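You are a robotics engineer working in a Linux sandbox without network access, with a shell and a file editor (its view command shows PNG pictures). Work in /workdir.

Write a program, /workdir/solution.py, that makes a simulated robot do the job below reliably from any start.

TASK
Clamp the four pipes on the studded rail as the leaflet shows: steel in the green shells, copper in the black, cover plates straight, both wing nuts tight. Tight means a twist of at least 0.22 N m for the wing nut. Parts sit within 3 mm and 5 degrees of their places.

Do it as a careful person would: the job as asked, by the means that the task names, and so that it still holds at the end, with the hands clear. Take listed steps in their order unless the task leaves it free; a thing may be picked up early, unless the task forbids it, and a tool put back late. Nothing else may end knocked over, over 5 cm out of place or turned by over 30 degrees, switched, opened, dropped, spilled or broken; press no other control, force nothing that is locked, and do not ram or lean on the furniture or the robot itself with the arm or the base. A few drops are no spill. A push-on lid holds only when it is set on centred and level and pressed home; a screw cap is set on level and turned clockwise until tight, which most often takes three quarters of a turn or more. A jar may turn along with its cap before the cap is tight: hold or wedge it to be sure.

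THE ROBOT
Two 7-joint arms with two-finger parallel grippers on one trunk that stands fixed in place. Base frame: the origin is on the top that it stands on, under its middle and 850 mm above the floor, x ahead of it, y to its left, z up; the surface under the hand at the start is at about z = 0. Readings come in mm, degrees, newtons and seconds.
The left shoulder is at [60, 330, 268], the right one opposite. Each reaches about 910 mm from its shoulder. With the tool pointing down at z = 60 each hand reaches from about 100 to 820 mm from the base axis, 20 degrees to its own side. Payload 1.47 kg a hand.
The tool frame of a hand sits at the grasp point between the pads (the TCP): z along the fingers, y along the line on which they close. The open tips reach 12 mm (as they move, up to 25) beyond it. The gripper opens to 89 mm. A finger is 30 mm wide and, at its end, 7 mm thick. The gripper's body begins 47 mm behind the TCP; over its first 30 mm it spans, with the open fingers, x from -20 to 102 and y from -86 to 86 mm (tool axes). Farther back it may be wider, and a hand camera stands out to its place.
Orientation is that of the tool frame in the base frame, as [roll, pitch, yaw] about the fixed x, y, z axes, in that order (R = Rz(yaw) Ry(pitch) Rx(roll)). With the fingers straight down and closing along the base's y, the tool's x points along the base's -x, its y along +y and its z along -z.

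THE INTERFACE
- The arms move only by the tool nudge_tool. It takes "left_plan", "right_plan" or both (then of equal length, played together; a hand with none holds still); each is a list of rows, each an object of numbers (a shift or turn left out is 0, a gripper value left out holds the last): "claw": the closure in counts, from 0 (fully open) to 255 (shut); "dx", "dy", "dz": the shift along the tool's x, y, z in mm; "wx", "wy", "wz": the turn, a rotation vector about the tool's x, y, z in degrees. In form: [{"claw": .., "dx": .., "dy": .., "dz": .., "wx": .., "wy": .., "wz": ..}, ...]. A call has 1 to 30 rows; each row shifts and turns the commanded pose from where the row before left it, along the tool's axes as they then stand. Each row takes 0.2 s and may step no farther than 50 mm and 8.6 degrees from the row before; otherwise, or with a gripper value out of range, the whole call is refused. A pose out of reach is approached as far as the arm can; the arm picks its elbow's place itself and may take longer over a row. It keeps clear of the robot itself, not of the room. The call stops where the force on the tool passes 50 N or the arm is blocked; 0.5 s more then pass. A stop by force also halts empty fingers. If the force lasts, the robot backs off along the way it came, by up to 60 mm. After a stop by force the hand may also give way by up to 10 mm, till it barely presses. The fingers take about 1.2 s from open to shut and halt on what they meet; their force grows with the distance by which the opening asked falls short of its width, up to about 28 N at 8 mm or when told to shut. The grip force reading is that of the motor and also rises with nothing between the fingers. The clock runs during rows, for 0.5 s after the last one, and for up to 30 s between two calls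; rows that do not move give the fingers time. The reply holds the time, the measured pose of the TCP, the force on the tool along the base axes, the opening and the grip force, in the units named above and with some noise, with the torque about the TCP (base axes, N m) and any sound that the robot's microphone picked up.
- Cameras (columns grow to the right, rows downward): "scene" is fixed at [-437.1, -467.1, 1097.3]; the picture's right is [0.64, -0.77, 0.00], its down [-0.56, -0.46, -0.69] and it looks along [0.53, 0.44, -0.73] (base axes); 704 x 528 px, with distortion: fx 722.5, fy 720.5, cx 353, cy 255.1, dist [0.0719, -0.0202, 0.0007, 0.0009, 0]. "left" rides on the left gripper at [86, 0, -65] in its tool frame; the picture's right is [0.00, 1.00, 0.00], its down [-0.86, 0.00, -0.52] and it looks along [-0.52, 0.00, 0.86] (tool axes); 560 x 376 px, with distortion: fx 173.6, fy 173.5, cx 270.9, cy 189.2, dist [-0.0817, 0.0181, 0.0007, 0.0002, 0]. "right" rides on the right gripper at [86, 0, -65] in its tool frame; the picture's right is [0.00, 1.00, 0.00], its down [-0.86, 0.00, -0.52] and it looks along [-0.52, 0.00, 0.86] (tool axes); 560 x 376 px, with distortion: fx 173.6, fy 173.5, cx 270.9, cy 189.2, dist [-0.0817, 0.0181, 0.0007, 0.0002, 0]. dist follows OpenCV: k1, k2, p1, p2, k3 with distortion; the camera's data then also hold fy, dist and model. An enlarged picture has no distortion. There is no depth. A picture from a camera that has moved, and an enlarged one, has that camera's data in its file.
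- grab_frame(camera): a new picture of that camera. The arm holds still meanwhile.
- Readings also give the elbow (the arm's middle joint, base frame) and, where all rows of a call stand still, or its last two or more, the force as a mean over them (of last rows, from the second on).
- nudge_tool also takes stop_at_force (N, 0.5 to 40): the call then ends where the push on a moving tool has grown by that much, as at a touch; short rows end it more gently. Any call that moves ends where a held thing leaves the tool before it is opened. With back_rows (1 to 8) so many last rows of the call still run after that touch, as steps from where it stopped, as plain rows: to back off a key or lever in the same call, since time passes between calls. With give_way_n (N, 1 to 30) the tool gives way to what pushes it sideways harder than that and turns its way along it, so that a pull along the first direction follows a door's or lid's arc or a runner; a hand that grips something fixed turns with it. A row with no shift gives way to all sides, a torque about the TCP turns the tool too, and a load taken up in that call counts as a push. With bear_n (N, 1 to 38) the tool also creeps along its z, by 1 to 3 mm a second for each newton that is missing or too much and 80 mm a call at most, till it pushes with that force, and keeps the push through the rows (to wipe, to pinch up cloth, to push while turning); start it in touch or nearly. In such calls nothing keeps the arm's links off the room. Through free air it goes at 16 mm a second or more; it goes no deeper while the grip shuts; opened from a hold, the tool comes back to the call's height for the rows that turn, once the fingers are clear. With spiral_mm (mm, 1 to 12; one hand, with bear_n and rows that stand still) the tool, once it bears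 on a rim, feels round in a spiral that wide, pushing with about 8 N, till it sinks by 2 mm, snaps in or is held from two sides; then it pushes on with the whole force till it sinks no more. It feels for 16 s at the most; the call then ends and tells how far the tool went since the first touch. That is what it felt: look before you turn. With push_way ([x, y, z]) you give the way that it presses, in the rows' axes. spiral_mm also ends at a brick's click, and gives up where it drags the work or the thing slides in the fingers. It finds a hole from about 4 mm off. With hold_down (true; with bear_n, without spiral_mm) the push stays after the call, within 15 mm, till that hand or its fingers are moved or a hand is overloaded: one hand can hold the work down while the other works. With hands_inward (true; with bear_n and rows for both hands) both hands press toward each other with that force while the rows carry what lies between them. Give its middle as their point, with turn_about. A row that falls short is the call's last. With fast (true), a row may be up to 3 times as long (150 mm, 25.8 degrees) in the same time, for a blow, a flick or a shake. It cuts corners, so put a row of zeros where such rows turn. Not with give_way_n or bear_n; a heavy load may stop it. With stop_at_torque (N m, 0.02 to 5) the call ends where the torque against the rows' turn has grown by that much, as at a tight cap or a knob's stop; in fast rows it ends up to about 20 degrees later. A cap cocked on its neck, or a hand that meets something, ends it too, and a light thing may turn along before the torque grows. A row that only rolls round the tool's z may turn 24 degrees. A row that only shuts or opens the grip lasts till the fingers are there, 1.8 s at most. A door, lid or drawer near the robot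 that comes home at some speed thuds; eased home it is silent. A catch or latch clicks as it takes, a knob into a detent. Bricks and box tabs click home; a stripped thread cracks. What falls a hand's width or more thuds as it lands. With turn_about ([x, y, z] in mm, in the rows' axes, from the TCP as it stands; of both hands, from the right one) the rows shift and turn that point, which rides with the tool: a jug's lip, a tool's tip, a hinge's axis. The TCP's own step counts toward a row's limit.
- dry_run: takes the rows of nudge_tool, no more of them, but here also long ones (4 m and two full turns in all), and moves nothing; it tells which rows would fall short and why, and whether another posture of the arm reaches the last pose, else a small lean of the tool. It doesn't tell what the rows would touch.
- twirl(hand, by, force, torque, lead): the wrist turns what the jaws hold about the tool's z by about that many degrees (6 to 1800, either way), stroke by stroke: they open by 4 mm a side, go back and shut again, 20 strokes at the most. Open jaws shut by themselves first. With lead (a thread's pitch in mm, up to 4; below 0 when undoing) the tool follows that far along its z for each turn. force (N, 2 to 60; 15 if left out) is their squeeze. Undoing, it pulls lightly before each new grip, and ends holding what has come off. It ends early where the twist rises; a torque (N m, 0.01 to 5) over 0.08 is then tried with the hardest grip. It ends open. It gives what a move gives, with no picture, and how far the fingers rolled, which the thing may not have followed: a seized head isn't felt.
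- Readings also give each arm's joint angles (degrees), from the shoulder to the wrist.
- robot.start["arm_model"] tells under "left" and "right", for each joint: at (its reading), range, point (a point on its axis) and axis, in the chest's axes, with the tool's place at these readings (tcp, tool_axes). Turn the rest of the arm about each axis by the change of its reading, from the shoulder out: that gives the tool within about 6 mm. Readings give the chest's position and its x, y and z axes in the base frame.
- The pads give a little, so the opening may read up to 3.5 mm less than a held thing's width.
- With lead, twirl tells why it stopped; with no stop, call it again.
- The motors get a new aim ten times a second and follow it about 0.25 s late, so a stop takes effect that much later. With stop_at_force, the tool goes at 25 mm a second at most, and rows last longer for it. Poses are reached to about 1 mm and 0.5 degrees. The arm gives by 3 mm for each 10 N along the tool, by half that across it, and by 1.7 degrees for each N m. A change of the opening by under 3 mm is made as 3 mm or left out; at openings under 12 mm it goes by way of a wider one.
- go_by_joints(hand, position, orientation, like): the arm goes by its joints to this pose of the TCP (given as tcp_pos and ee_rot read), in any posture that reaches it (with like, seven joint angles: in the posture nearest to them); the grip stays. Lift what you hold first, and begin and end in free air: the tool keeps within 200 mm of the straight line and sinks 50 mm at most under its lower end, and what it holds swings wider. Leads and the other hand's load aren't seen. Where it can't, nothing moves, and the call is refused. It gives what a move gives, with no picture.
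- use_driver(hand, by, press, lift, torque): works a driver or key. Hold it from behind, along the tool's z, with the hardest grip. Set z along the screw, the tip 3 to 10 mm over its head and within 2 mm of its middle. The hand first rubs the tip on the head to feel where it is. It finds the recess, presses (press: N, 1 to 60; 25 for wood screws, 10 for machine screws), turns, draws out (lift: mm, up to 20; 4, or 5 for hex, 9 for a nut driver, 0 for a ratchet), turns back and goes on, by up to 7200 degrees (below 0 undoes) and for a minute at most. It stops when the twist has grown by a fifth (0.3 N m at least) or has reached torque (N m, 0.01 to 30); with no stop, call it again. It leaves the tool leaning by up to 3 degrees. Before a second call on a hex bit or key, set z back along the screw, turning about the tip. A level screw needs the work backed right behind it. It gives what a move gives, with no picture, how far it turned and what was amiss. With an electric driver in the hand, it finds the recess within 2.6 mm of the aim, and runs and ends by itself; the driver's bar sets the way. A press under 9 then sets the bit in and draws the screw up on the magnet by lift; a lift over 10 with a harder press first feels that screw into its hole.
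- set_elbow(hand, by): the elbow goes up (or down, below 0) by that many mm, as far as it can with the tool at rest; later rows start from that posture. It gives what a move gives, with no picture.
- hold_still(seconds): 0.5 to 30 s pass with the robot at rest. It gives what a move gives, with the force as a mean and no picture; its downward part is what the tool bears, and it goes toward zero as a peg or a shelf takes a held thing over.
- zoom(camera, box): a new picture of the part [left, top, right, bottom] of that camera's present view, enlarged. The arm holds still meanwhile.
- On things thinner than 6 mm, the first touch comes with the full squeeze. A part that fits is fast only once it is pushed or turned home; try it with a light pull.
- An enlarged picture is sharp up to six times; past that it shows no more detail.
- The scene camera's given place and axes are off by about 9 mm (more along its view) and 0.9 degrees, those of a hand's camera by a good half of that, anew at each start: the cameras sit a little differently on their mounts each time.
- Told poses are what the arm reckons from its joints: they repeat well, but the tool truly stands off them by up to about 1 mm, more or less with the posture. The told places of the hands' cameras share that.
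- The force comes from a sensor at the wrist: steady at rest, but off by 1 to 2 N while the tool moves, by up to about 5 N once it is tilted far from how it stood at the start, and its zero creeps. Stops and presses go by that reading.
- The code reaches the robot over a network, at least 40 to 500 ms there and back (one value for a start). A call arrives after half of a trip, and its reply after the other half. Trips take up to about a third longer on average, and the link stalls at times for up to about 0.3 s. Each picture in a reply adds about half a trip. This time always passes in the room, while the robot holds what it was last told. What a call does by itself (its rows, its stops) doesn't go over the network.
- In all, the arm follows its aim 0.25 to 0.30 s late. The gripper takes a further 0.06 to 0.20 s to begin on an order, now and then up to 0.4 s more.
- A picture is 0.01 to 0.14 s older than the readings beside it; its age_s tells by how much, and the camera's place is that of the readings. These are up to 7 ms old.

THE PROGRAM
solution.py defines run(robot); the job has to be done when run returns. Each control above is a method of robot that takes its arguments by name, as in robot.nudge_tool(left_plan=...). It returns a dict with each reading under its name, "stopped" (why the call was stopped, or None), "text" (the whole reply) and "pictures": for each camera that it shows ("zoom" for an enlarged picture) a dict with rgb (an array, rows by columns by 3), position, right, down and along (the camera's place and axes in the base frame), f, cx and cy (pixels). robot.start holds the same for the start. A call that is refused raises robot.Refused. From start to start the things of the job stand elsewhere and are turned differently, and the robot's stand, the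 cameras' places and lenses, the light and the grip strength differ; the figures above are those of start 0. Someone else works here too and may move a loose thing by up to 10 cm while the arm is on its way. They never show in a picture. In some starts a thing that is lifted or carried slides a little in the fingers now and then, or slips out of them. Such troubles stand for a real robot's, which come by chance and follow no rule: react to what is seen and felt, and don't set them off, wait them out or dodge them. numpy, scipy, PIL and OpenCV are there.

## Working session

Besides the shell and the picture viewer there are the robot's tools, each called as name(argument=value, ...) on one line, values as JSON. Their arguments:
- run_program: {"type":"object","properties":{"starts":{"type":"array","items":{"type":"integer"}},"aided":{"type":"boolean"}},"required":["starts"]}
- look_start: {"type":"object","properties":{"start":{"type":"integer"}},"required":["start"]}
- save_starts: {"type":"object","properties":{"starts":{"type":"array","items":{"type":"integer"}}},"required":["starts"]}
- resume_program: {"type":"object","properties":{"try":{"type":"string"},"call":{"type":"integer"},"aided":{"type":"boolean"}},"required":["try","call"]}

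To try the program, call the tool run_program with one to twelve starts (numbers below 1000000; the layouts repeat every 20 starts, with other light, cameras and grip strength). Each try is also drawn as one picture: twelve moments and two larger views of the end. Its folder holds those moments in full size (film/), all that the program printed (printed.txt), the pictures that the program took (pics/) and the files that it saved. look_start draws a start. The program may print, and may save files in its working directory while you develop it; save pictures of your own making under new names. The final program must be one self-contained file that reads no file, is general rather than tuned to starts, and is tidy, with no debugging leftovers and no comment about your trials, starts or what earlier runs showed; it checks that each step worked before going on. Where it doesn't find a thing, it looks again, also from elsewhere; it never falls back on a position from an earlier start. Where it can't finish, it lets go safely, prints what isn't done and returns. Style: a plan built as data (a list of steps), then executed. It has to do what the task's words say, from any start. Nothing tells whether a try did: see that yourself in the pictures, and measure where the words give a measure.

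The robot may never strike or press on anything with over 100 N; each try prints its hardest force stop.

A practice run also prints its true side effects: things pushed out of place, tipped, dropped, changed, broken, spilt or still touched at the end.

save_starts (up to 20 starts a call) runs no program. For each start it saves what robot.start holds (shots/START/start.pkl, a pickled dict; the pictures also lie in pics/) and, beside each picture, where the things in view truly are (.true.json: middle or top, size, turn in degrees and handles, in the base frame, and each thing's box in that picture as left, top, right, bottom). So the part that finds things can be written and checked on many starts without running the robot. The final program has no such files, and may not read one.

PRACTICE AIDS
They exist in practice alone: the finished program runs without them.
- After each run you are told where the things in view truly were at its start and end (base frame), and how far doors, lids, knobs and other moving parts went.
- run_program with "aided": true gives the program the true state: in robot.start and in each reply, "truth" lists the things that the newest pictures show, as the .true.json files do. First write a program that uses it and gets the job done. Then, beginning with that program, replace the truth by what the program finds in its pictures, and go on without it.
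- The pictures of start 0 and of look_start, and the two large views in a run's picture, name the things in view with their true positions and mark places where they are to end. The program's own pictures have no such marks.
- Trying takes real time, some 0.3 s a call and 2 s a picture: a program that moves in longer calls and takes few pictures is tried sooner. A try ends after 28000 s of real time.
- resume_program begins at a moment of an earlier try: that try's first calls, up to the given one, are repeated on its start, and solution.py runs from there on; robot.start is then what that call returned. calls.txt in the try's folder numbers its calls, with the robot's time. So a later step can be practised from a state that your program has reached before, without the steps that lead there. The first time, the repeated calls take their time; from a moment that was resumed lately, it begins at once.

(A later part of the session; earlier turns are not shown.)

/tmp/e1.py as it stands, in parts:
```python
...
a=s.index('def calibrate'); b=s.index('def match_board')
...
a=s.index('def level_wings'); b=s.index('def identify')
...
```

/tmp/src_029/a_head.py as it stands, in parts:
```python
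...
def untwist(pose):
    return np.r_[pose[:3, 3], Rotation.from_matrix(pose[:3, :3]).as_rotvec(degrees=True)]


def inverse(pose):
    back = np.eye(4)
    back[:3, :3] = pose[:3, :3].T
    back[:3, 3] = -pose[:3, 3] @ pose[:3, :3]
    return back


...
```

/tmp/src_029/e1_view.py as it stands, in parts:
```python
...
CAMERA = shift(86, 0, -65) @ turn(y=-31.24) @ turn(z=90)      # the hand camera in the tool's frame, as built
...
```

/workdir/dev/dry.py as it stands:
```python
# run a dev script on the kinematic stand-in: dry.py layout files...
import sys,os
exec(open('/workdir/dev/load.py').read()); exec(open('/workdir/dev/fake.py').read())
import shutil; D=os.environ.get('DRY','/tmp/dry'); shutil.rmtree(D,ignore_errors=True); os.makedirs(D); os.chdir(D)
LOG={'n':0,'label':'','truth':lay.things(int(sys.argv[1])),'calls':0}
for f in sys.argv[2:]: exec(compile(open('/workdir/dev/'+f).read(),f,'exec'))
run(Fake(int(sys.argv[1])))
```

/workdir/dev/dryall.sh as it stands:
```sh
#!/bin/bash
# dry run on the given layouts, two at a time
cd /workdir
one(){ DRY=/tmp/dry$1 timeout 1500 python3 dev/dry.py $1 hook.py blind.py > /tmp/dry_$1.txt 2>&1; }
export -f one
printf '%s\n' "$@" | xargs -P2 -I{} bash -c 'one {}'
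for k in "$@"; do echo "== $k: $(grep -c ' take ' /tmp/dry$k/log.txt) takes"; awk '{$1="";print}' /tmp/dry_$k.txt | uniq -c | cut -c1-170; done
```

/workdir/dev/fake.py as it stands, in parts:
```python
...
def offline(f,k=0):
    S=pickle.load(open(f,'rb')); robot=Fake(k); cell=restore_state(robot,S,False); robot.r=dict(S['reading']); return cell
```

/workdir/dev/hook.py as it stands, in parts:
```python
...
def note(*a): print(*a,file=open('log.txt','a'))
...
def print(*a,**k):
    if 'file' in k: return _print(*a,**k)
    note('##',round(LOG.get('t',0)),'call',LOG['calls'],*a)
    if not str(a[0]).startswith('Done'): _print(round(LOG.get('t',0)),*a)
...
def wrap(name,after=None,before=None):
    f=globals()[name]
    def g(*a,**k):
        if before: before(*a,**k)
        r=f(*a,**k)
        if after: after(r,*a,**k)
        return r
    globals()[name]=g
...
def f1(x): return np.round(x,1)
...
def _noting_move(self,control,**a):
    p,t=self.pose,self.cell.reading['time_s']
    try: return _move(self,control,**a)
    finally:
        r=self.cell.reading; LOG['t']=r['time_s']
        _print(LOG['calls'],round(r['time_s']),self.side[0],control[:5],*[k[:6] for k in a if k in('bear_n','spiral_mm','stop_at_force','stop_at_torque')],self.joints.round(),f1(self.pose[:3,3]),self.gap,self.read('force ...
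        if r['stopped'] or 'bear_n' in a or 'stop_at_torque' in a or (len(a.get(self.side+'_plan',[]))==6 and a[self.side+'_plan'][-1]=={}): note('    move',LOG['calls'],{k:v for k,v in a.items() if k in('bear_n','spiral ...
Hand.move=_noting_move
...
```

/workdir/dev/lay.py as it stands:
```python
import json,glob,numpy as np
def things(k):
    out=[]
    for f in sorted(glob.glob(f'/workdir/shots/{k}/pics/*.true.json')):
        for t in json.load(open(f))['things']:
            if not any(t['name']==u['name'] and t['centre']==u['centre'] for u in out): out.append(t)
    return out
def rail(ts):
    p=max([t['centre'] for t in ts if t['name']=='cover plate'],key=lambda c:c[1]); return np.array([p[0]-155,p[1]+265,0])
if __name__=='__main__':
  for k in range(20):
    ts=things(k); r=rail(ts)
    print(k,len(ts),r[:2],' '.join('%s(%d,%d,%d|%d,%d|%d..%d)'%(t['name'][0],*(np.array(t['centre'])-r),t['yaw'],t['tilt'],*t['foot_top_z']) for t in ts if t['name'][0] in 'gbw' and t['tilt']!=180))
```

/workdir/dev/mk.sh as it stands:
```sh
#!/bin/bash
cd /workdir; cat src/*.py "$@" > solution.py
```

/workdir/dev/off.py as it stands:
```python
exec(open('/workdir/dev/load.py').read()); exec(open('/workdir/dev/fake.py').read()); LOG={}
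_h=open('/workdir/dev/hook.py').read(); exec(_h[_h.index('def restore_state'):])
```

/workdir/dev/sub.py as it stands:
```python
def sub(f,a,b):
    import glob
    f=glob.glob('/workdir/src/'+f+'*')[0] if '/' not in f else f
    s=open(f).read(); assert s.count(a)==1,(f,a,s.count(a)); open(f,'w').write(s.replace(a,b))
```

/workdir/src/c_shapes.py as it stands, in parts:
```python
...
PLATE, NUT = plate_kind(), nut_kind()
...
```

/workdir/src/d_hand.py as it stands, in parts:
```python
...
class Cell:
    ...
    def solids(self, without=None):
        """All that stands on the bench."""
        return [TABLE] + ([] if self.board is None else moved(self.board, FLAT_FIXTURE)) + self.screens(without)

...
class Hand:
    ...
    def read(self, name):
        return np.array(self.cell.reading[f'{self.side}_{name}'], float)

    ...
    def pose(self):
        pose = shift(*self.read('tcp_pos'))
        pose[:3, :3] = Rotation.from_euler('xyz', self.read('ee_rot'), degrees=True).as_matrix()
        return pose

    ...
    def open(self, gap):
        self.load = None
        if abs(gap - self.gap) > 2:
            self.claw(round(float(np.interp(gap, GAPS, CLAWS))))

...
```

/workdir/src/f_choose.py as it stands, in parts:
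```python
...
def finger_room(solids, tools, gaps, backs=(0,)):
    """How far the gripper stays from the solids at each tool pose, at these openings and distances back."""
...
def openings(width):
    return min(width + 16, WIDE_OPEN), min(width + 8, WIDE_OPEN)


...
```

View /workdir/runs/031_start45/film.png

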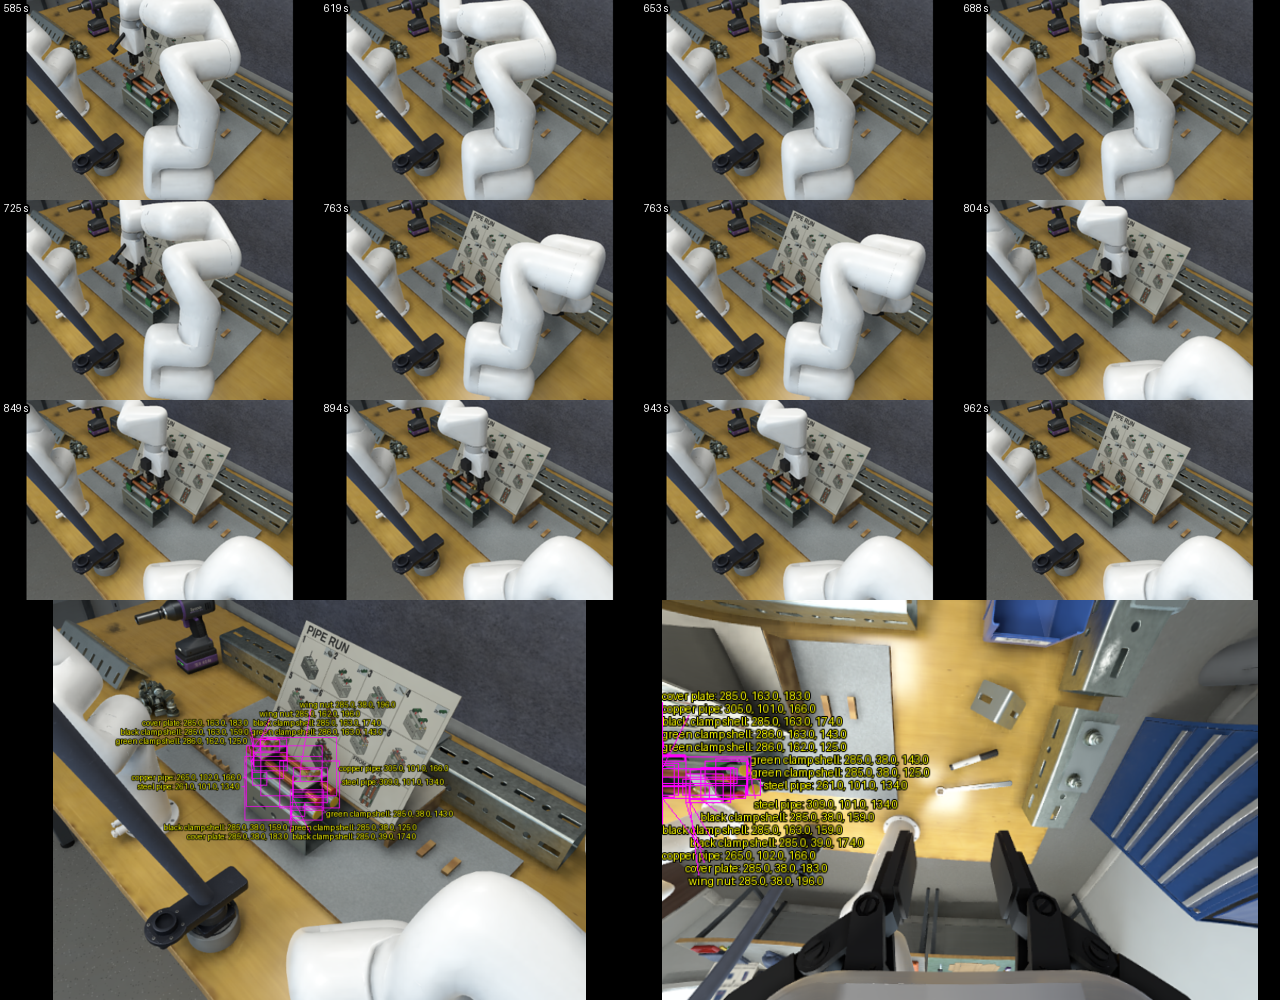

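```bash
cd /workdir && python3 - <<'E'
exec(open('dev/sub.py').read())
sub('dev/hook.py',"self.read('force'),(r['stopped'] or '')[:150]","self.read('force'),self.read('wrist_torque')[2],(r['stopped'] or '')[:150]")
sub('dev/hook.py',"or (len(a.get(self.side+'_plan',[]))==6 and a[self.side+'_plan'][-1]=={})","or a.get(self.side+'_plan',[{}])[0]=={'wz':2.5}")
E
cat >> dev/hook.py <<'E'
wrap('calibrate',lambda r,hand: note('  camera',hand.side,f1(untwist(inverse(CAMERA)@hand.camera))))
E
dev/mk.sh dev/hook.py; (bash dev/dryall.sh 13 19 16 > /tmp/dryall.txt 2>&1 &)
```

```text
(no output)
```

run_program(starts=[120,121,122,123,124,125,126,127], aided=true)

```text
start 120: the program ran to its end; ended at 944 s after 541 calls; force stops 0; side effects: none; picture: runs/032_start120/film.png
truly, at the start (base frame, mm): green clamp shell middle [257.0, 82.0, 21.0], turned 23.0 degrees; green clamp shell middle [106.0, 45.0, 9.0], turned -2.0 degrees; green clamp shell middle [190.0, -70.0, 21.0], turned -90.0 degrees; green clamp shell middle [190.0, -140.0, 21.0], turned -90.0 degrees; steel pipe middle [290.0, 495.0, 32.0], turned 0.0 degrees; steel pipe middle [290.0, 551.0, 32.0], turned 0.0 degrees; black clamp shell middle [118.0, 175.0, 16.0], turned -87.0 degrees; black clamp shell middle [291.0, 0.0, 19.0], turned -90.0 degrees; black clamp shell middle [291.0, -70.0, 19.0], turned -90.0 degrees; black clamp shell middle [291.0, -140.0, 19.0], turned -90.0 degrees; copper pipe middle [290.0, 604.0, 29.0], turned 0.0 degrees; copper pipe middle [290.0, 654.0, 29.0], turned 0.0 degrees; cover plate middle [390.0, -15.0, 24.0], turned -90.0 degrees; cover plate middle [390.0, -80.0, 24.0], turned -90.0 degrees; wing nut middle [503.0, -72.0, 20.0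], turned 8.0 degrees; wing nut middle [427.0, -185.0, 10.0], turned 98.0 degrees
truly, at the end (base frame, mm): green clamp shell middle [235.0, 187.0, 125.0], turned 90.0 degrees; green clamp shell middle [235.0, 312.0, 125.0], turned 90.0 degrees; green clamp shell middle [235.0, 188.0, 143.0], turned 90.0 degrees; green clamp shell middle [235.0, 312.0, 143.0], turned -90.0 degrees; steel pipe middle [259.0, 250.0, 134.0], turned -90.0 degrees; steel pipe middle [211.0, 250.0, 134.0], turned -90.0 degrees; black clamp shell middle [236.0, 188.0, 159.0], turned 90.0 degrees; black clamp shell middle [235.0, 312.0, 159.0], turned -90.0 degrees; black clamp shell middle [236.0, 188.0, 174.0], turned -90.0 degrees; black clamp shell middle [235.0, 313.0, 174.0], turned -90.0 degrees; copper pipe middle [255.0, 250.0, 166.0], turned -90.0 degrees; copper pipe middle [215.0, 249.0, 166.0], turned -90.0 degrees; cover plate middle [329.0, -25.0, 15.0], turned -96.0 degrees; cover plate middle [235.0, 312.0, 183.0], turned -90.0 degrees; wing nut middle [503.0, -72.0, 20.0], turned 8.0 degrees; wing nut middle [427.0, -185.0, 10.0], turned 98.0 degrees
517 cover plate on the left stud: the cover plate slipped out of the fingers
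525 cover plate on the left stud: the cover plate needs another grip
535 cover plate on the left stud: the cover plate needs another grip
556 cover plate on the left stud: the cover plate is not where it was
584 cover plate on the left stud: the cover plate is not where it was
653 cover plate on the right stud: the cover plate is not where it was
682 cover plate on the right stud: the cover plate is not where it was
710 cover plate on the right stud: the cover plate is not where it was
738 cover plate on the right stud: the cover plate is not where it was
768 cover plate on the right stud: the cover plate is not where it was
795 cover plate on the right stud: the cover plate is not where it was
822 cover plate on the right stud: the cover plate is not where it was
848 cover plate on the right stud: the cover plate is not where it was
860 cover plate on the right stud: the cover plate needs another push
867 cover plate on the right stud: the cover plate needs another push
874 cover plate on the right stud: the cover plate is not where it was
884 cover plate on the right stud: the cover plate is not where it was
914 cover plate on the right stud: the cover plate is not where it was
940 cover plate on the right stud: the cover plate is not where it was
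940 Stopped: every attempt failed. Not done: cover plate on the right stud; wing nut tight on the left stud; wing nut tight on the right stud.

start 121: the program ran to its end; ended at 1113 s after 608 calls; force stops 0; side effects: none; picture: runs/032_start121/film.png
truly, at the start (base frame, mm): green clamp shell middle [117.0, 170.0, 18.0], turned -42.0 degrees; green clamp shell middle [190.0, -100.0, 21.0], turned -90.0 degrees; green clamp shell middle [190.0, -170.0, 21.0], turned -90.0 degrees; green clamp shell middle [190.0, -240.0, 21.0], turned -90.0 degrees; steel pipe middle [290.0, 395.0, 32.0], turned 0.0 degrees; steel pipe middle [290.0, 451.0, 32.0], turned 0.0 degrees; black clamp shell middle [291.0, -30.0, 19.0], turned -90.0 degrees; black clamp shell middle [312.0, -95.0, 19.0], turned -17.0 degrees; black clamp shell middle [291.0, -170.0, 19.0], turned -90.0 degrees; black clamp shell middle [291.0, -240.0, 19.0], turned -90.0 degrees; copper pipe middle [290.0, 504.0, 29.0], turned 0.0 degrees; cover plate middle [390.0, -115.0, 24.0], turned -90.0 degrees; cover plate middle [390.0, -180.0, 24.0], turned -90.0 degrees; wing nut middle [485.0, -136.0, 20.0], turned 23.0 degrees; wing nut middle [368.0, -286.0, 9.0], turned -138.0 degrees; leaflet middle [424.0, 150.0, 205.0], turned -90.0 degrees
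truly, at the end (base frame, mm): green clamp shell middle [235.0, 88.0, 125.0], turned -90.0 degrees; green clamp shell middle [235.0, 213.0, 125.0], turned 90.0 degrees; green clamp shell middle [235.0, 88.0, 143.0], turned -90.0 degrees; green clamp shell middle [235.0, 212.0, 143.0], turned -90.0 degrees; steel pipe middle [259.0, 150.0, 134.0], turned 90.0 degrees; steel pipe middle [211.0, 150.0, 134.0], turned -90.0 degrees; black clamp shell middle [235.0, 88.0, 159.0], turned 90.0 degrees; black clamp shell middle [235.0, 213.0, 159.0], turned 90.0 degrees; black clamp shell middle [235.0, 89.0, 174.0], turned -90.0 degrees; black clamp shell middle [235.0, 212.0, 174.0], turned -90.0 degrees; copper pipe middle [255.0, 148.0, 166.0], turned -90.0 degrees; copper pipe middle [215.0, 149.0, 166.0], turned -90.0 degrees; cover plate middle [235.0, 88.0, 183.0], turned -90.0 degrees; cover plate middle [235.0, 213.0, 183.0], turned 90.0 degrees; wing nut middle [235.0, 88.0, 196.0], turned -133.0 degrees; wing nut middle [235.0, 212.0, 196.0], turned -45.0 degrees
truly, parts that move: flange nut turns from 0 (shut) to 2051 (open) degrees: 0 at the start, 0 to 0 on the way, 0 at the end; flange nut turns from 0 (shut) to 1438 (open) degrees: 0 at the start, 0 to 0 on the way, 0 at the end
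533 cover plate on the right stud: the cover plate is not where it was
637 wing nut tight on the left stud: the wing nut slipped out of the fingers

start 122: the program ran to its end; ended at 1064 s after 580 calls; force stops 0; side effects: none; picture: runs/032_start122/film.png
truly, at the start (base frame, mm): green clamp shell middle [109.0, 222.0, 17.0], turned -91.0 degrees; green clamp shell middle [244.0, 90.0, 21.0], turned -63.0 degrees; green clamp shell middle [190.0, -70.0, 21.0], turned -90.0 degrees; green clamp shell middle [190.0, -140.0, 21.0], turned -90.0 degrees; steel pipe middle [290.0, 495.0, 32.0], turned 0.0 degrees; steel pipe middle [290.0, 551.0, 32.0], turned 0.0 degrees; black clamp shell middle [114.0, 64.0, 15.0], turned -92.0 degrees; black clamp shell middle [143.0, 120.0, 19.0], turned -93.0 degrees; black clamp shell middle [291.0, -70.0, 19.0], turned -90.0 degrees; black clamp shell middle [291.0, -140.0, 19.0], turned -90.0 degrees; copper pipe middle [290.0, 604.0, 29.0], turned 0.0 degrees; copper pipe middle [290.0, 654.0, 29.0], turned 0.0 degrees; cover plate middle [390.0, -15.0, 24.0], turned -90.0 degrees; cover plate middle [390.0, -80.0, 24.0], turned -90.0 degrees; wing nut middle [465.0, -185.0, 10.0], turned 100.0 degrees; wing nut middle [488.0, -51.0, 20.0], turned 3.0 degrees
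truly, at the end (base frame, mm): green clamp shell middle [235.0, 189.0, 125.0], turned -90.0 degrees; green clamp shell middle [235.0, 313.0, 125.0], turned 90.0 degrees; green clamp shell middle [235.0, 188.0, 143.0], turned 90.0 degrees; green clamp shell middle [235.0, 313.0, 143.0], turned -90.0 degrees; steel pipe middle [259.0, 250.0, 134.0], turned -90.0 degrees; steel pipe middle [211.0, 251.0, 134.0], turned -90.0 degrees; black clamp shell middle [235.0, 313.0, 159.0], turned -90.0 degrees; black clamp shell middle [235.0, 189.0, 159.0], turned -90.0 degrees; black clamp shell middle [235.0, 188.0, 174.0], turned -90.0 degrees; black clamp shell middle [235.0, 313.0, 174.0], turned -90.0 degrees; copper pipe middle [255.0, 251.0, 166.0], turned -90.0 degrees; copper pipe middle [215.0, 251.0, 166.0], turned -90.0 degrees; cover plate middle [234.0, 189.0, 183.0], turned 90.0 degrees; cover plate middle [235.0, 313.0, 183.0], turned -90.0 degrees; wing nut middle [235.0, 312.0, 196.0], turned 50.0 degrees; wing nut middle [235.0, 188.0, 196.0], turned -43.0 degrees
538 cover plate on the right stud: the cover plate is not where it was
551 cover plate on the right stud: the cover plate is not where it was
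569 cover plate on the right stud: the fingers did not get hold of the cover plate

start 123: the program ran to its end; ended at 1285 s after 811 calls; force stops 0; side effects: none; picture: runs/032_start123/film.png
truly, at the start (base frame, mm): green clamp shell middle [121.0, 176.0, 19.0], turned -118.0 degrees; green clamp shell middle [121.0, -103.0, 19.0], turned 110.0 degrees; green clamp shell middle [190.0, -170.0, 21.0], turned -90.0 degrees; green clamp shell middle [190.0, -240.0, 21.0], turned -90.0 degrees; steel pipe middle [290.0, 395.0, 32.0], turned 0.0 degrees; steel pipe middle [290.0, 451.0, 32.0], turned 0.0 degrees; black clamp shell middle [291.0, -30.0, 19.0], turned -90.0 degrees; black clamp shell middle [486.0, -118.0, 19.0], turned -13.0 degrees; black clamp shell middle [291.0, -170.0, 19.0], turned -90.0 degrees; black clamp shell middle [291.0, -240.0, 19.0], turned -90.0 degrees; copper pipe middle [290.0, 504.0, 29.0], turned 0.0 degrees; copper pipe middle [290.0, 554.0, 29.0], turned 0.0 degrees; cover plate middle [390.0, -115.0, 24.0], turned -90.0 degrees; cover plate middle [390.0, -180.0, 24.0], turned -90.0 degrees; wing nut middle [404.0, -288.0, 9.0], turned 146.0 degrees; wing nut middle [496.0, -265.0, 20.0], turned 60.0 degrees
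truly, at the end (base frame, mm): green clamp shell middle [233.0, 91.0, 125.0], turned 89.0 degrees; green clamp shell middle [235.0, 215.0, 125.0], turned 89.0 degrees; green clamp shell middle [233.0, 91.0, 143.0], turned 89.0 degrees; green clamp shell middle [235.0, 214.0, 143.0], turned -91.0 degrees; steel pipe middle [258.0, 150.0, 134.0], turned 89.0 degrees; steel pipe middle [210.0, 153.0, 134.0], turned -91.0 degrees; black clamp shell middle [291.0, -30.0, 19.0], turned -90.0 degrees; black clamp shell middle [486.0, -118.0, 19.0], turned -13.0 degrees; black clamp shell middle [291.0, -170.0, 19.0], turned -90.0 degrees; black clamp shell middle [291.0, -240.0, 19.0], turned -90.0 degrees; copper pipe middle [290.0, 504.0, 29.0], turned 0.0 degrees; copper pipe middle [290.0, 554.0, 29.0], turned 0.0 degrees; cover plate middle [390.0, -115.0, 24.0], turned -90.0 degrees; cover plate middle [390.0, -180.0, 24.0], turned -90.0 degrees; wing nut middle [404.0, -288.0, 9.0], turned 146.0 degrees; wing nut middle [496.0, -265.0, 20.0], turned 60.0 degrees
320 green shell, grooves down, on the right stud: the green shell needs another grip
379 green shell, grooves down, on the right stud: the fingers did not get hold of the green shell
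389 green shell, grooves down, on the right stud: the green shell is not where it was
473 green shell, grooves down, on the right stud: no green shell is to be found
556 green shell, grooves down, on the right stud: no green shell is to be found
636 green shell, grooves down, on the right stud: no green shell is to be found
717 green shell, grooves down, on the right stud: no green shell is to be found
798 green shell, grooves down, on the right stud: no green shell is to be found
875 green shell, grooves down, on the right stud: no green shell is to be found
958 green shell, grooves down, on the right stud: no green shell is to be found
1038 green shell, grooves down, on the right stud: no green shell is to be found
1119 green shell, grooves down, on the right stud: no green shell is to be found
1202 green shell, grooves down, on the right stud: no green shell is to be found
1282 green shell, grooves down, on the right stud: no green shell is to be found
1282 Stopped: every attempt failed. Not done: green shell, grooves down, on the right stud; black shell, grooves up, on the left stud; black shell, grooves up, on the right stud; far copper pipe; near copper pipe; black shell, grooves down, on the left stud; black shell, grooves down, on the right stud; cover plate on the left stud; cover plate on the right stud; wing nut tight on the left stud; wing nut tight on the right stud.

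start 124: the program ran to its end; ended at 926 s after 489 calls; force stops 0; side effects: none; picture: runs/032_start124/film.png
truly, at the start (base frame, mm): green clamp shell middle [106.0, 7.0, 9.0], turned -1.0 degrees; green clamp shell middle [204.0, -58.0, 21.0], turned -153.0 degrees; green clamp shell middle [190.0, -170.0, 21.0], turned -90.0 degrees; green clamp shell middle [190.0, -240.0, 21.0], turned -90.0 degrees; steel pipe middle [290.0, 395.0, 32.0], turned 0.0 degrees; steel pipe middle [290.0, 451.0, 32.0], turned 0.0 degrees; black clamp shell middle [292.0, -8.0, 19.0], turned -168.0 degrees; black clamp shell middle [291.0, -100.0, 19.0], turned -90.0 degrees; black clamp shell middle [291.0, -170.0, 19.0], turned -90.0 degrees; black clamp shell middle [291.0, -240.0, 19.0], turned -90.0 degrees; copper pipe middle [290.0, 504.0, 29.0], turned 0.0 degrees; copper pipe middle [290.0, 554.0, 29.0], turned 0.0 degrees; cover plate middle [390.0, -115.0, 24.0], turned -90.0 degrees; cover plate middle [390.0, -180.0, 24.0], turned -90.0 degrees; wing nut middle [494.0, -271.0, 20.0], turned -20.0 degrees; wing nut middle [388.0, -230.0, 20.0], turned 17.0 degrees
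truly, at the end (base frame, mm): green clamp shell middle [235.0, 87.0, 125.0], turned -90.0 degrees; green clamp shell middle [235.0, 212.0, 125.0], turned 90.0 degrees; green clamp shell middle [235.0, 88.0, 143.0], turned -90.0 degrees; green clamp shell middle [235.0, 212.0, 143.0], turned -90.0 degrees; steel pipe middle [259.0, 150.0, 134.0], turned 90.0 degrees; steel pipe middle [211.0, 149.0, 134.0], turned -90.0 degrees; black clamp shell middle [235.0, 87.0, 159.0], turned -90.0 degrees; black clamp shell middle [235.0, 212.0, 159.0], turned -90.0 degrees; black clamp shell middle [235.0, 88.0, 174.0], turned -90.0 degrees; black clamp shell middle [235.0, 212.0, 174.0], turned -90.0 degrees; copper pipe middle [255.0, 150.0, 166.0], turned -90.0 degrees; copper pipe middle [215.0, 149.0, 166.0], turned -90.0 degrees; cover plate middle [331.0, -111.0, 15.0], turned -88.0 degrees; cover plate middle [235.0, 213.0, 183.0], turned 90.0 degrees; wing nut middle [494.0, -271.0, 20.0], turned -20.0 degrees; wing nut middle [388.0, -230.0, 20.0], turned 17.0 degrees
106 green shell, grooves up, on the right stud: the green shell needs another grip
148 green shell, grooves up, on the right stud: the green shell did not come to its seat
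173 green shell, grooves up, on the right stud: the green shell needs another push
297 green shell, grooves down, on the left stud: the green shell needs another grip
418 black shell, grooves up, on the right stud: the black shell needs another push
562 black shell, grooves down, on the left stud: the black shell slipped out of the fingers
690 cover plate on the right stud: the cover plate needs another push
721 cover plate on the right stud: the cover plate is not where it was
736 cover plate on the right stud: the cover plate needs another push
749 cover plate on the right stud: the fingers did not get hold of the cover plate
756 cover plate on the right stud: the cover plate needs another grip
780 cover plate on the right stud: the cover plate is not where it was
796 cover plate on the right stud: the cover plate is not where it was
813 cover plate on the right stud: the cover plate is not where it was
828 cover plate on the right stud: the cover plate needs another push
859 cover plate on the right stud: the cover plate is not where it was
875 cover plate on the right stud: the cover plate is not where it was
894 cover plate on the right stud: the fingers did not get hold of the cover plate
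906 cover plate on the right stud: the cover plate needs another push
920 cover plate on the right stud: the cover plate needs another grip
920 Stopped: every attempt failed. Not done: cover plate on the right stud; wing nut tight on the left stud; wing nut tight on the right stud.

start 125: the program ran to its end; ended at 1246 s after 611 calls; force stops 0; side effects: none; picture: runs/032_start125/film.png
truly, at the start (base frame, mm): green clamp shell middle [175.0, 171.0, 20.0], turned -112.0 degrees; green clamp shell middle [240.0, -150.0, 21.0], turned -90.0 degrees; green clamp shell middle [240.0, -220.0, 21.0], turned -90.0 degrees; green clamp shell middle [240.0, -290.0, 21.0], turned -90.0 degrees; steel pipe middle [340.0, 345.0, 32.0], turned 0.0 degrees; steel pipe middle [340.0, 401.0, 32.0], turned 0.0 degrees; black clamp shell middle [200.0, 17.0, 19.0], turned -13.0 degrees; black clamp shell middle [312.0, -63.0, 19.0], turned -159.0 degrees; black clamp shell middle [341.0, -220.0, 19.0], turned -90.0 degrees; black clamp shell middle [341.0, -290.0, 19.0], turned -90.0 degrees; copper pipe middle [340.0, 454.0, 29.0], turned 0.0 degrees; copper pipe middle [340.0, 504.0, 29.0], turned 0.0 degrees; cover plate middle [440.0, -165.0, 24.0], turned -90.0 degrees; cover plate middle [440.0, -230.0, 24.0], turned -90.0 degrees; wing nut middle [471.0, -289.0, 20.0], turned -175.0 degrees; wing nut middle [530.0, -139.0, 20.0], turned -33.0 degrees
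truly, at the end (base frame, mm): green clamp shell middle [285.0, 39.0, 125.0], turned 90.0 degrees; green clamp shell middle [284.0, 163.0, 125.0], turned -90.0 degrees; green clamp shell middle [285.0, 38.0, 143.0], turned -90.0 degrees; green clamp shell middle [284.0, 163.0, 143.0], turned -90.0 degrees; steel pipe middle [308.0, 101.0, 134.0], turned -90.0 degrees; steel pipe middle [260.0, 101.0, 134.0], turned -90.0 degrees; black clamp shell middle [285.0, 163.0, 159.0], turned 90.0 degrees; black clamp shell middle [285.0, 38.0, 159.0], turned -90.0 degrees; black clamp shell middle [285.0, 38.0, 174.0], turned -90.0 degrees; black clamp shell middle [285.0, 163.0, 174.0], turned -90.0 degrees; copper pipe middle [305.0, 101.0, 166.0], turned -90.0 degrees; copper pipe middle [265.0, 100.0, 166.0], turned -90.0 degrees; cover plate middle [285.0, 39.0, 184.0], turned 90.0 degrees; cover plate middle [284.0, 163.0, 183.0], turned 90.0 degrees; wing nut middle [141.0, -364.0, 11.0], turned -107.0 degrees; wing nut middle [284.0, 163.0, 196.0], turned -40.0 degrees
328 black shell, grooves up, on the right stud: the black shell needs another grip
559 cover plate on the right stud: the cover plate is not where it was
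582 cover plate on the right stud: the fingers did not get hold of the cover plate
647 wing nut tight on the left stud: the wing nut slipped out of the fingers
1024 wing nut tight on the right stud: no wing nut can be taken
1036 wing nut tight on the right stud: no wing nut can be taken
1050 wing nut tight on the right stud: no wing nut can be taken
1068 wing nut tight on the right stud: no wing nut can be taken
1086 wing nut tight on the right stud: no wing nut can be taken
1100 wing nut tight on the right stud: no wing nut can be taken
1114 wing nut tight on the right stud: no wing nut can be taken
1131 wing nut tight on the right stud: no wing nut can be taken
1149 wing nut tight on the right stud: no wing nut can be taken
1167 wing nut tight on the right stud: no wing nut can be taken
1184 wing nut tight on the right stud: no wing nut can be taken
1200 wing nut tight on the right stud: no wing nut can be taken
1217 wing nut tight on the right stud: no wing nut can be taken
1233 wing nut tight on the right stud: no wing nut can be taken
1233 Stopped: every attempt failed. Not done: wing nut tight on the right stud.

start 126: the program ran to its end; ended at 1173 s after 566 calls; force stops 0; side effects: none; picture: runs/032_start126/film.png
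truly, at the start (base frame, mm): green clamp shell middle [170.0, 237.0, 19.0], turned 108.0 degrees; green clamp shell middle [258.0, 2.0, 21.0], turned 173.0 degrees; green clamp shell middle [240.0, -120.0, 21.0], turned -90.0 degrees; green clamp shell middle [240.0, -190.0, 21.0], turned -90.0 degrees; steel pipe middle [340.0, 445.0, 32.0], turned 0.0 degrees; steel pipe middle [340.0, 501.0, 32.0], turned 0.0 degrees; black clamp shell middle [341.0, 20.0, 19.0], turned -90.0 degrees; black clamp shell middle [423.0, -233.0, 17.0], turned -55.0 degrees; black clamp shell middle [341.0, -120.0, 19.0], turned -90.0 degrees; black clamp shell middle [341.0, -190.0, 19.0], turned -90.0 degrees; copper pipe middle [340.0, 554.0, 29.0], turned 0.0 degrees; copper pipe middle [340.0, 604.0, 29.0], turned 0.0 degrees; cover plate middle [440.0, -65.0, 24.0], turned -90.0 degrees; cover plate middle [440.0, -130.0, 24.0], turned -90.0 degrees; wing nut middle [541.0, -216.0, 20.0], turned -61.0 degrees; wing nut middle [552.0, -156.0, 20.0], turned 152.0 degrees
truly, at the end (base frame, mm): green clamp shell middle [284.0, 138.0, 125.0], turned -90.0 degrees; green clamp shell middle [284.0, 262.0, 125.0], turned -90.0 degrees; green clamp shell middle [284.0, 138.0, 143.0], turned -90.0 degrees; green clamp shell middle [284.0, 262.0, 143.0], turned 90.0 degrees; steel pipe middle [308.0, 201.0, 134.0], turned -90.0 degrees; steel pipe middle [260.0, 202.0, 134.0], turned -90.0 degrees; black clamp shell middle [284.0, 138.0, 159.0], turned 90.0 degrees; black clamp shell middle [284.0, 262.0, 159.0], turned -90.0 degrees; black clamp shell middle [284.0, 138.0, 174.0], turned -90.0 degrees; black clamp shell middle [284.0, 262.0, 174.0], turned -90.0 degrees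; copper pipe middle [304.0, 201.0, 166.0], turned -90.0 degrees; copper pipe middle [264.0, 201.0, 166.0], turned -90.0 degrees; cover plate middle [284.0, 138.0, 183.0], turned 90.0 degrees; cover plate middle [284.0, 262.0, 183.0], turned -90.0 degrees; wing nut middle [285.0, 262.0, 196.0], turned -45.0 degrees; wing nut middle [285.0, 138.0, 196.0], turned -49.0 degrees
472 black shell, grooves down, on the left stud: the fingers did not get hold of the black shell
478 black shell, grooves down, on the left stud: the black shell is not where it was
625 cover plate on the right stud: the cover plate needs another grip
633 cover plate on the right stud: the cover plate needs another grip

start 127: the program ran to its end; ended at 1075 s after 615 calls; force stops 0; side effects: none; picture: runs/032_start127/film.png
truly, at the start (base frame, mm): green clamp shell middle [169.0, -104.0, 18.0], turned -47.0 degrees; green clamp shell middle [240.0, -200.0, 21.0], turned -90.0 degrees; green clamp shell middle [240.0, -270.0, 21.0], turned -90.0 degrees; green clamp shell middle [240.0, -340.0, 21.0], turned -90.0 degrees; steel pipe middle [340.0, 295.0, 32.0], turned 0.0 degrees; steel pipe middle [340.0, 351.0, 32.0], turned 0.0 degrees; black clamp shell middle [546.0, -245.0, 19.0], turned 19.0 degrees; black clamp shell middle [171.0, 40.0, 17.0], turned -77.0 degrees; black clamp shell middle [341.0, -270.0, 19.0], turned -90.0 degrees; black clamp shell middle [341.0, -340.0, 19.0], turned -90.0 degrees; copper pipe middle [340.0, 404.0, 29.0], turned 0.0 degrees; copper pipe middle [340.0, 454.0, 29.0], turned 0.0 degrees; cover plate middle [440.0, -215.0, 24.0], turned -90.0 degrees; cover plate middle [440.0, -280.0, 24.0], turned -90.0 degrees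; wing nut middle [318.0, -214.0, 20.0], turned 49.0 degrees; wing nut middle [504.0, -176.0, 20.0], turned 178.0 degrees
truly, at the end (base frame, mm): green clamp shell middle [284.0, -12.0, 125.0], turned -90.0 degrees; green clamp shell middle [285.0, 113.0, 125.0], turned -90.0 degrees; green clamp shell middle [284.0, -12.0, 143.0], turned -90.0 degrees; green clamp shell middle [285.0, 113.0, 143.0], turned -90.0 degrees; steel pipe middle [308.0, 52.0, 134.0], turned 90.0 degrees; steel pipe middle [260.0, 50.0, 134.0], turned -90.0 degrees; black clamp shell middle [284.0, 113.0, 159.0], turned -90.0 degrees; black clamp shell middle [284.0, -12.0, 159.0], turned -90.0 degrees; black clamp shell middle [284.0, -11.0, 174.0], turned -90.0 degrees; black clamp shell middle [284.0, 113.0, 174.0], turned -90.0 degrees; copper pipe middle [304.0, 50.0, 166.0], turned -90.0 degrees; copper pipe middle [264.0, 52.0, 166.0], turned -90.0 degrees; cover plate middle [284.0, -11.0, 183.0], turned 90.0 degrees; cover plate middle [284.0, 113.0, 183.0], turned 90.0 degrees; wing nut middle [285.0, 112.0, 196.0], turned -44.0 degrees; wing nut middle [284.0, -12.0, 196.0], turned -46.0 degrees
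114 green shell, grooves up, on the right stud: the fingers did not get hold of the green shell
118 green shell, grooves up, on the right stud: the green shell is not where it was
808 wing nut tight on the right stud: the wing nut slipped out of the fingers
```

```bash
cd /workdir; cat /tmp/dryall.txt
```

```text
== 13: 18 takes
      6  black shell, grooves up, on the right stud: no black shell can be taken
      1  FAILED black shell, grooves up, on the right stud [ 265. -254. 19.25]
== 19: 17 takes
      6  black shell, grooves up, on the left stud: no black shell can be taken
      1  FAILED black shell, grooves up, on the left stud [ 256. -236. 19.25]
      6  black shell, grooves up, on the right stud: no black shell can be taken
      1  FAILED black shell, grooves up, on the right stud [-86. 46. 19.25]
== 16: 16 takes
      6  black shell, grooves up, on the right stud: no black shell can be taken
      1  FAILED black shell, grooves up, on the right stud [ 80. -35. 19.25]
      6  wing nut tight on the right stud: no wing nut can be taken
      1  FAILED wing nut tight on the right stud [ 282. -241. 20.]
```

```bash
cd /workdir && cat > dev/sl.sh <<'E'
# sl.sh run from-regex [lines]
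awk -v r="$2" '$0~r{p=1} p' /workdir/runs/$1/log.txt | grep -v "release at" | sed 's/identify \[.v\([0-9]*\)_\([a-z]\)[^]]*\] \[[^]]*\]/v\1\2/; s/stopped in row/row/; s/(.* hand): the force.*//; s/{.stop_at_force.: \(.\)}/f\1/; s/ T \[[^]]*\]//; s/  */ /g; s/\[ /[/g; s/\. / /g' | cut -c1-150 | head -${3:-40}
E
for s in 121 122 125 126; do echo == $s; bash dev/sl.sh 032_start$s "Done: cover plate on the left" 40 | awk '/Done: cover plate on the right/{exit} {print}' | grep -v " move \|in hand\|rail"; done
```

```text
== 121
## 503 call 292 Done: cover plate on the left stud
 rake 292 cover plate [153.8 -264.2 23.5] right by [-106 -28 0.] tool z [-0.25 0.07 -0.97] y [0.26 0.97 0 ] tip z 23.0
 v072r -> [154.8 -265.2 23.5] yaw 0.2 up [-0 -0 1.] q 0.62 err [0.3 -0.6 -0.5] (yaw -90.0 tilt 0)
 v073r -> [81.1 -279.5 15.9] yaw 178.4 up [0.08 -0.01 1 ] q 0.08 err [-14.4 0.1 0.9] (yaw -92.0 tilt 0)
## 533 call 306 cover plate on the right stud: the cover plate is not where it was
 v075e -> [155.6 -259.6 23.5] yaw 0.1 up [0 0 1.] q -0.15 err [60.1 19.9 8.5] (yaw -92.0 tilt 0)
 v076e -> [154.9 -333.8 24 ] yaw 0.3 up [0.02 0.23 0.97] q -0.12 err [59.4 -54.2 9 ] (yaw -92.0 tilt 0)
 v077e -> [95.5 -279.5 14.5] yaw -1.5 up [-0 0 1.] q 0.60 err [0 0.1 -0.5] (yaw -92.0 tilt 0)
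 take 312 cover plate [95.5 -279.5 14.5] right FINAL w 30.0 o 38 at [0 0 -1.4] lean 0 -> 0 goal [0.6 -62.5 183.3] tip 0
 v078r -> [95.7 -280.3 14.5] yaw -1.5 up [-0 -0 1.] q 0.50 err [0.2 -0.7 -0.5] (yaw -92.0 tilt 0)
 gap 30.0 force [-0.3 -0.8 0.1] [-0.2 0 -0.3 0 0 0 ]
== 122
## 509 call 287 Done: cover plate on the left stud
 rake 287 cover plate [154.7 -264.3 23.5] right by [-106 -28 0.] tool z [-0.48 0.13 -0.87] y [0.26 0.97 0 ] tip z 23.0
 v073r -> [155.4 -265 23.5] yaw 0.0 up [0 0 1.] q 0.61 err [0.2 0.3 -0.5] (yaw -90.0 tilt 0)
 v074r -> [86.4 -276.8 14.5] yaw 176.1 up [0 0 1.] q 0.16 err [-8.8 1.5 -0.5] (yaw -94.0 tilt 0)
## 538 call 301 cover plate on the right stud: the cover plate is not where it was
 v076e -> [157.7 -271.3 23.9] yaw 0.6 up [0.06 -0 1 ] q -0.08 err [62.6 7 8.9] (yaw -94.0 tilt 0)
 v077e -> [156.4 -333.6 23.6] yaw -0.1 up [-0 0 1.] q -0.07 err [61.2 -55.3 8.6] (yaw -94.0 tilt 0)
 v078e -> [94.7 -277 14.5] yaw -4.0 up [-0 0 1.] q 0.56 err [-0.5 1.3 -0.5] (yaw -94.0 tilt 0)
 rake 307 cover plate [94.7 -277 14.5] right by [-78 -78 0.] tool z [0.18 0.18 -0.97] y [-0.68 -0.68 -0.26] tip z 23.0
 v079r -> [97 -280.8 21.5] yaw -6.3 up [0.09 -0.11 0.99] q 0.37 err [1.8 -2.5 6.5] (yaw -94.0 tilt 0)
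## 551 call 310 cover plate on the right stud: the cover plate is not where it was
 v081e -> [152.7 -259.1 25.3] yaw 0.1 up [0 0.14 0.99] q -0.14 err [57.5 19.2 10.3] (yaw -94.0 tilt 0)
 v082e -> [157.7 -337.8 23.5] yaw -179.5 up [-0 0 1.] q -0.17 err [62.6 -59.5 8.5] (yaw -94.0 tilt 0)
 v083e -> [97.8 -278.7 22.1] yaw -4.2 up [0.12 0.05 0.99] q 0.55 err [2.7 -0.4 7.1] (yaw -94.0 tilt 0)
 take 315 cover plate [97.8 -278.7 22.1] right FINAL w 30.0 o 38 at [0 0 -2.4] lean 7 -> 0 goal [0.1 -62.5 183.3] tip 0
 v084r -> [96.9 -278.9 19.3] yaw 175.3 up [-0.09 -0.02 1 ] q 0.42 err [1.8 -0.6 4.3] (yaw -94.0 tilt 0)
## 569 call 323 cover plate on the right stud: the fingers did not get hold of the cover plate
 take 323 cover plate [96.9 -278.9 19.3] right FINAL w 30.0 o 38 at [0 0 -2.4] lean 5 -> 0 goal [0.1 -62.5 183.3] tip 0
 v085r -> [94.2 -282.7 14.5] yaw 178.4 up [0 -0 1.] q 0.50 err [0.1 0.6 -0.5] (yaw -92.0 tilt 0)
 gap 30.1 force [0.4 1.1 2 ] [-0.2 0 0.4 0 0.1 0 ]
== 125
## 530 call 278 Done: cover plate on the left stud
 rake 278 cover plate [154.7 -264.7 23.5] right by [-106 -28 0.] tool z [-0.25 0.07 -0.97] y [0.26 0.97 0 ] tip z 23.0
 v075r -> [155 -264.9 23.5] yaw -179.8 up [0 0 1.] q 0.61 err [-0.6 0.5 -0.5] (yaw -90.0 tilt 0)
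 v076r -> [79 -280 15.7] yaw -1.5 up [-0.08 0.01 1 ] q 0.05 err [-17.6 0.4 0.7] (yaw -91.0 tilt 0)
## 559 call 291 cover plate on the right stud: the cover plate is not where it was
 v078e -> [158.2 -268.9 23.5] yaw 7.9 up [-0 0 1.] q -0.20 err [61.6 11.5 8.5] (yaw -91.0 tilt 0)
 v079e -> [155.7 -334.8 24.2] yaw 2.2 up [-0.02 0.16 0.99] q -0.14 err [59.1 -54.4 9.2] (yaw -91.0 tilt 0)
 v080e -> [96.9 -279.8 14.5] yaw 178.6 up [0 -0 1.] q 0.57 err [0.4 0.6 -0.5] (yaw -91.0 tilt 0)
 take 297 cover plate [96.9 -279.8 14.5] right FINAL w 30.0 o 38 at [0 0 -1.4] lean 0 -> 0 goal [-0.1 -62.5 183.3] tip 0
 v081r -> [99 -280 20.3] yaw -0.3 up [0.08 -0.03 1 ] q 0.42 err [2.5 0.5 5.3] (yaw -91.0 tilt 0)
## 582 call 304 cover plate on the right stud: the fingers did not get hold of the cover plate
 take 304 cover plate [99 -280 20.3] right FINAL w 30.0 o 38 at [0 0 -2.4] lean 5 -> 0 goal [-0.1 -62.5 183.3] tip 0
 v082r -> [96.6 -280.3 14.5] yaw -1.5 up [-0 0 1.] q 0.55 err [0.1 0.1 -0.5] (yaw -91.0 tilt 0)
 gap 29.9 force [0.3 0.1 0.7] [0 0 0.5 0 -0.1 0 ]
== 126
## 590 call 296 Done: cover plate on the left stud
 rake 296 cover plate [154.4 -264.1 23.5] right by [-106 -28 0.] tool z [-0.25 0.07 -0.97] y [0.26 0.97 0 ] tip z 23.0
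 v078r -> [155.4 -264.7 23.5] yaw 0.2 up [0 -0 1.] q 0.62 err [-0.5 0.7 -0.5] (yaw -90.0 tilt 0)
 v079r -> [132.5 -270.5 23.7] yaw -1.0 up [0.18 0.19 0.96] q 0.59 err [-0.5 0.9 0.7] (yaw -89.0 tilt 15)
 raked to [132.5 -270.5 23.7]
 take 308 cover plate [132.5 -270.5 23.7] right FINAL w 30.0 o 46 at [0 0 -2.4] lean 15 -> 0 goal [0.4 -62 183.3] tip 0
 v080r -> [132.1 -271.1 23.7] yaw -0.4 up [0.08 0.12 0.99] q 0.51 err [-0.9 0.3 0.7] (yaw -89.0 tilt 15)
## 625 call 312 cover plate on the right stud: the cover plate needs another grip
 take 312 cover plate [132.1 -271.1 23.7] right FINAL w 66.0 o 82 at [0 0 -2.4] lean 9 -> 0 goal [0.4 -62 183.3] tip 0
 v081r -> [132.8 -271.3 23.5] yaw -1.4 up [0.19 0.15 0.97] q 0.65 err [-0.2 0.1 0.5] (yaw -89.0 tilt 15)
## 633 call 317 cover plate on the right stud: the cover plate needs another grip
 take 317 cover plate [132.8 -271.3 23.5] right FINAL w 30.0 o 38 at [0 0 -2.4] lean 14 -> 0 goal [0.4 -62 183.3] tip 0
 v082r -> [132.6 -270.3 23.3] yaw 179.3 up [-0.15 -0.2 0.97] q 0.65 err [-0.4 1.1 0.3] (yaw -89.0 tilt 15)
 gap 30.0 force [0 0.1 -0.5] [-0 0 -0.1 0 -0.1 0 ]
```

```bash
cd /workdir && cat dev/fake.py | head -60; ls runs/032_start121/s* | tail -12
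```

```text
import lay
class Fake:
    class Refused(Exception): pass
    def __init__(s,k):
        s.start=pickle.load(open(f'/workdir/shots/{k}/start.pkl','rb')); s.start['truth']=lay.things(k); s.r={k:v for k,v in s.start.items() if k not in('pictures','truth')}
        s.ch={h:Chain(s.start['arm_model'][h],shift(*s.start['chest position']),h=='left') for h in('left','right')}; s.n=0; s.verbose=False
    def set(s,h,q):
        T=s.ch[h].tool(q); s.r=dict(s.r); s.r[h+'_joint angles']=list(q); s.r[h+'_tcp_pos']=list(T[:3,3]); s.r[h+'_ee_rot']=list(Rotation.from_matrix(T[:3,:3]).as_euler('xyz',degrees=True)); s.r['stopped']=None; s.r['text']=''
        return s.r
    def go_by_joints(s,hand,position,orientation,like):
        s.r['time_s']+=1+np.abs(np.array(like)-s.r[hand+'_joint angles']).max()/45
        if s.verbose: print('   go',hand,np.round(position),np.round(like))
        return s.set(hand,like)
    def nudge_tool(s,left_plan=None,right_plan=None,**o):
        h='left' if left_plan else 'right'; q=np.array(s.r[h+'_joint angles']); T=s.ch[h].tool(q)
        for r in left_plan or right_plan:
            T=T@twist([r.get(k,0) for k in('dx','dy','dz','wx','wy','wz')]); q=s.ch[h].solve(T,[q])[0][0]
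            if 'claw' in r: s.r[h+'_finger_gap']=float(np.interp(r['claw'],CLAWS[::-1],GAPS[::-1])) if r['claw']<255 else LOG.get('width',0)
        return s.set(h,q)
    def zoom(s,camera,box): return dict(pictures=dict(zoom=dict(rgb=np.zeros((375,560,3),np.uint8),f=500,cx=280,cy=187)))

def restore(v,k):
    """A cell on the stand-in in the state of a saved view."""
    robot=Fake(k); cell=Cell(robot); cell.board,cell.rail,cell.parts=v.cell.board,v.cell.rail,v.cell.parts
    for i,h in enumerate(cell.hands):
        if 'joints' in v.d: q=v.d['joints'][i]
        else:
            B=np.array([p[:3,3] for p,_ in v.d['robot'][20*i:20*i+20]])
            if h.side==v.hand.side:
                Q,ok=h.chain.solve(v.tool,USUAL_POSTURE+50*np.random.default_rng(1).normal(0,1,(1500,7))); Q=Q[ok&(h.chain.slack(Q)>0)]
                e=np.abs(h.chain.balls(Q)[0][:,:20]-B).max((1,2)); q=Q[e.argmin()]
            else: q=PARKED
        cell.reading=robot.set(h.side,q); h.aim=h.pose
    return robot,cell
def why(h,q):
    c,r=h.balls(np.array([q]),h.body()); link=np.r_[h.chain.ball_link,np.full(len(h.body()),7)]; m,far,near=link>1,link>4,link<3
    oc,orr=h.other.balls(h.other.joints[None],h.other.body())
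    return 'bench %.0f other %.0f mast %.0f self %.0f slack %.0f'%((distance_to_boxes(c[:,m],h.cell.solids())-r[m]).min(),distance_between_balls(c,r,oc[0],orr)[0],distance_between_balls(c[:,m],r[m],MAST_BALLS[:,:3],MAST_BALLS[:,3])[0],distance_between_balls(c[:,far],r[far],c[:,near],r[near])[0],h.chain.slack(q))
def offline(f,k=0):
    S=pickle.load(open(f,'rb')); robot=Fake(k); cell=restore_state(robot,S,False); robot.r=dict(S['reading']); return cell
runs/032_start121/s274_choose.pkl
runs/032_start121/s292_choose.pkl
runs/032_start121/s307_choose.pkl
runs/032_start121/s328_choose.pkl
runs/032_start121/s346_choose.pkl
runs/032_start121/s363_choose.pkl
runs/032_start121/s372_choose.pkl
runs/032_start121/s392_choose.pkl
runs/032_start121/s480_choose.pkl
runs/032_start121/s496_choose.pkl
runs/032_start121/s515_choose.pkl
runs/032_start121/solution.py
```

```bash
cd /workdir && cat > /tmp/c5.py <<'E'
exec(open('/workdir/dev/off.py').read())
cell=offline('/workdir/runs/032_start121/s292_choose.pkl',1)
part=[p for p in cell.parts if p.kind is PLATE and not p.placed][0]
print(untwist(inverse(cell.board)@part.pose))
sol=cell.solids(part)
for g in PLATE.grips:
    T=part.pose@g.pose
    if T[2,2]>-.45: continue
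    out=[]
    for gaps,backs in (([g.width],(0,)),([openings(g.width)[1]],(0,20))):
        rs=[finger_room([s],T[None],gaps,backs)[0] for s in sol]; i=int(np.argmin(rs)); out.append('%.1f vs %s'%(rs[i],(sol[i][0][:3,3]-cell.board[:3,3]).round()))
    print(g.width,g.pose[:3,3].round(1),'cam',T[:3,0].round(),out)
E
python3 /tmp/c5.py; grep " take .*plate" runs/022_start*/log.txt | cut -c1-170
```

```text
runs/022_start45/log.txt: take 256 cover plate [ 154.3 -330.4   23.4] right FINAL w 30.0 o 46 at [ 0.   0.  -2.4] lean 0 -> 0 goal [  0.2  62.5 183.3] tip 0
runs/022_start45/log.txt: take 274 cover plate [ 154.6 -265.3   23.4] right FINAL w 66.0 o 82 at [  0.  -10.   -2.4] lean 0 -> 0 goal [ -0.3 -62.5 183.3] tip 0
runs/022_start52/log.txt: take 310 cover plate [ 154.7 -331.3   23.5] right FINAL w 66.0 o 82 at [ 0.   0.  -2.4] lean 0 -> 0 goal [ -0.2  62.5 183.3] tip 0
runs/022_start52/log.txt: take 328 cover plate [ 154.9 -266.1   23.5] right FINAL w 66.0 o 82 at [  0.  -10.   -2.4] lean 0 -> 0 goal [  0.2 -62.5 183.3] tip 0
runs/022_start54/log.txt: take 284 cover plate [ 153.6 -329.8   23.5] right FINAL w 30.0 o 46 at [ 0.   0.  -2.4] lean 0 -> 0 goal [  0.4  62.5 183.3] tip 0Traceback (most recent call last):
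  File "/tmp/c5.py", line 1, in <module>
    exec(open('/workdir/dev/off.py').read())
    ~~~~^^^^^^^^^^^^^^^^^^^^^^^^^^^^^^^^^^^^
  File "<string>", line 2, in <module>
  File "<string>", line 9, in <module>
NameError: name 'wrap' is not defined. Did you mean: 'grasp'?
```

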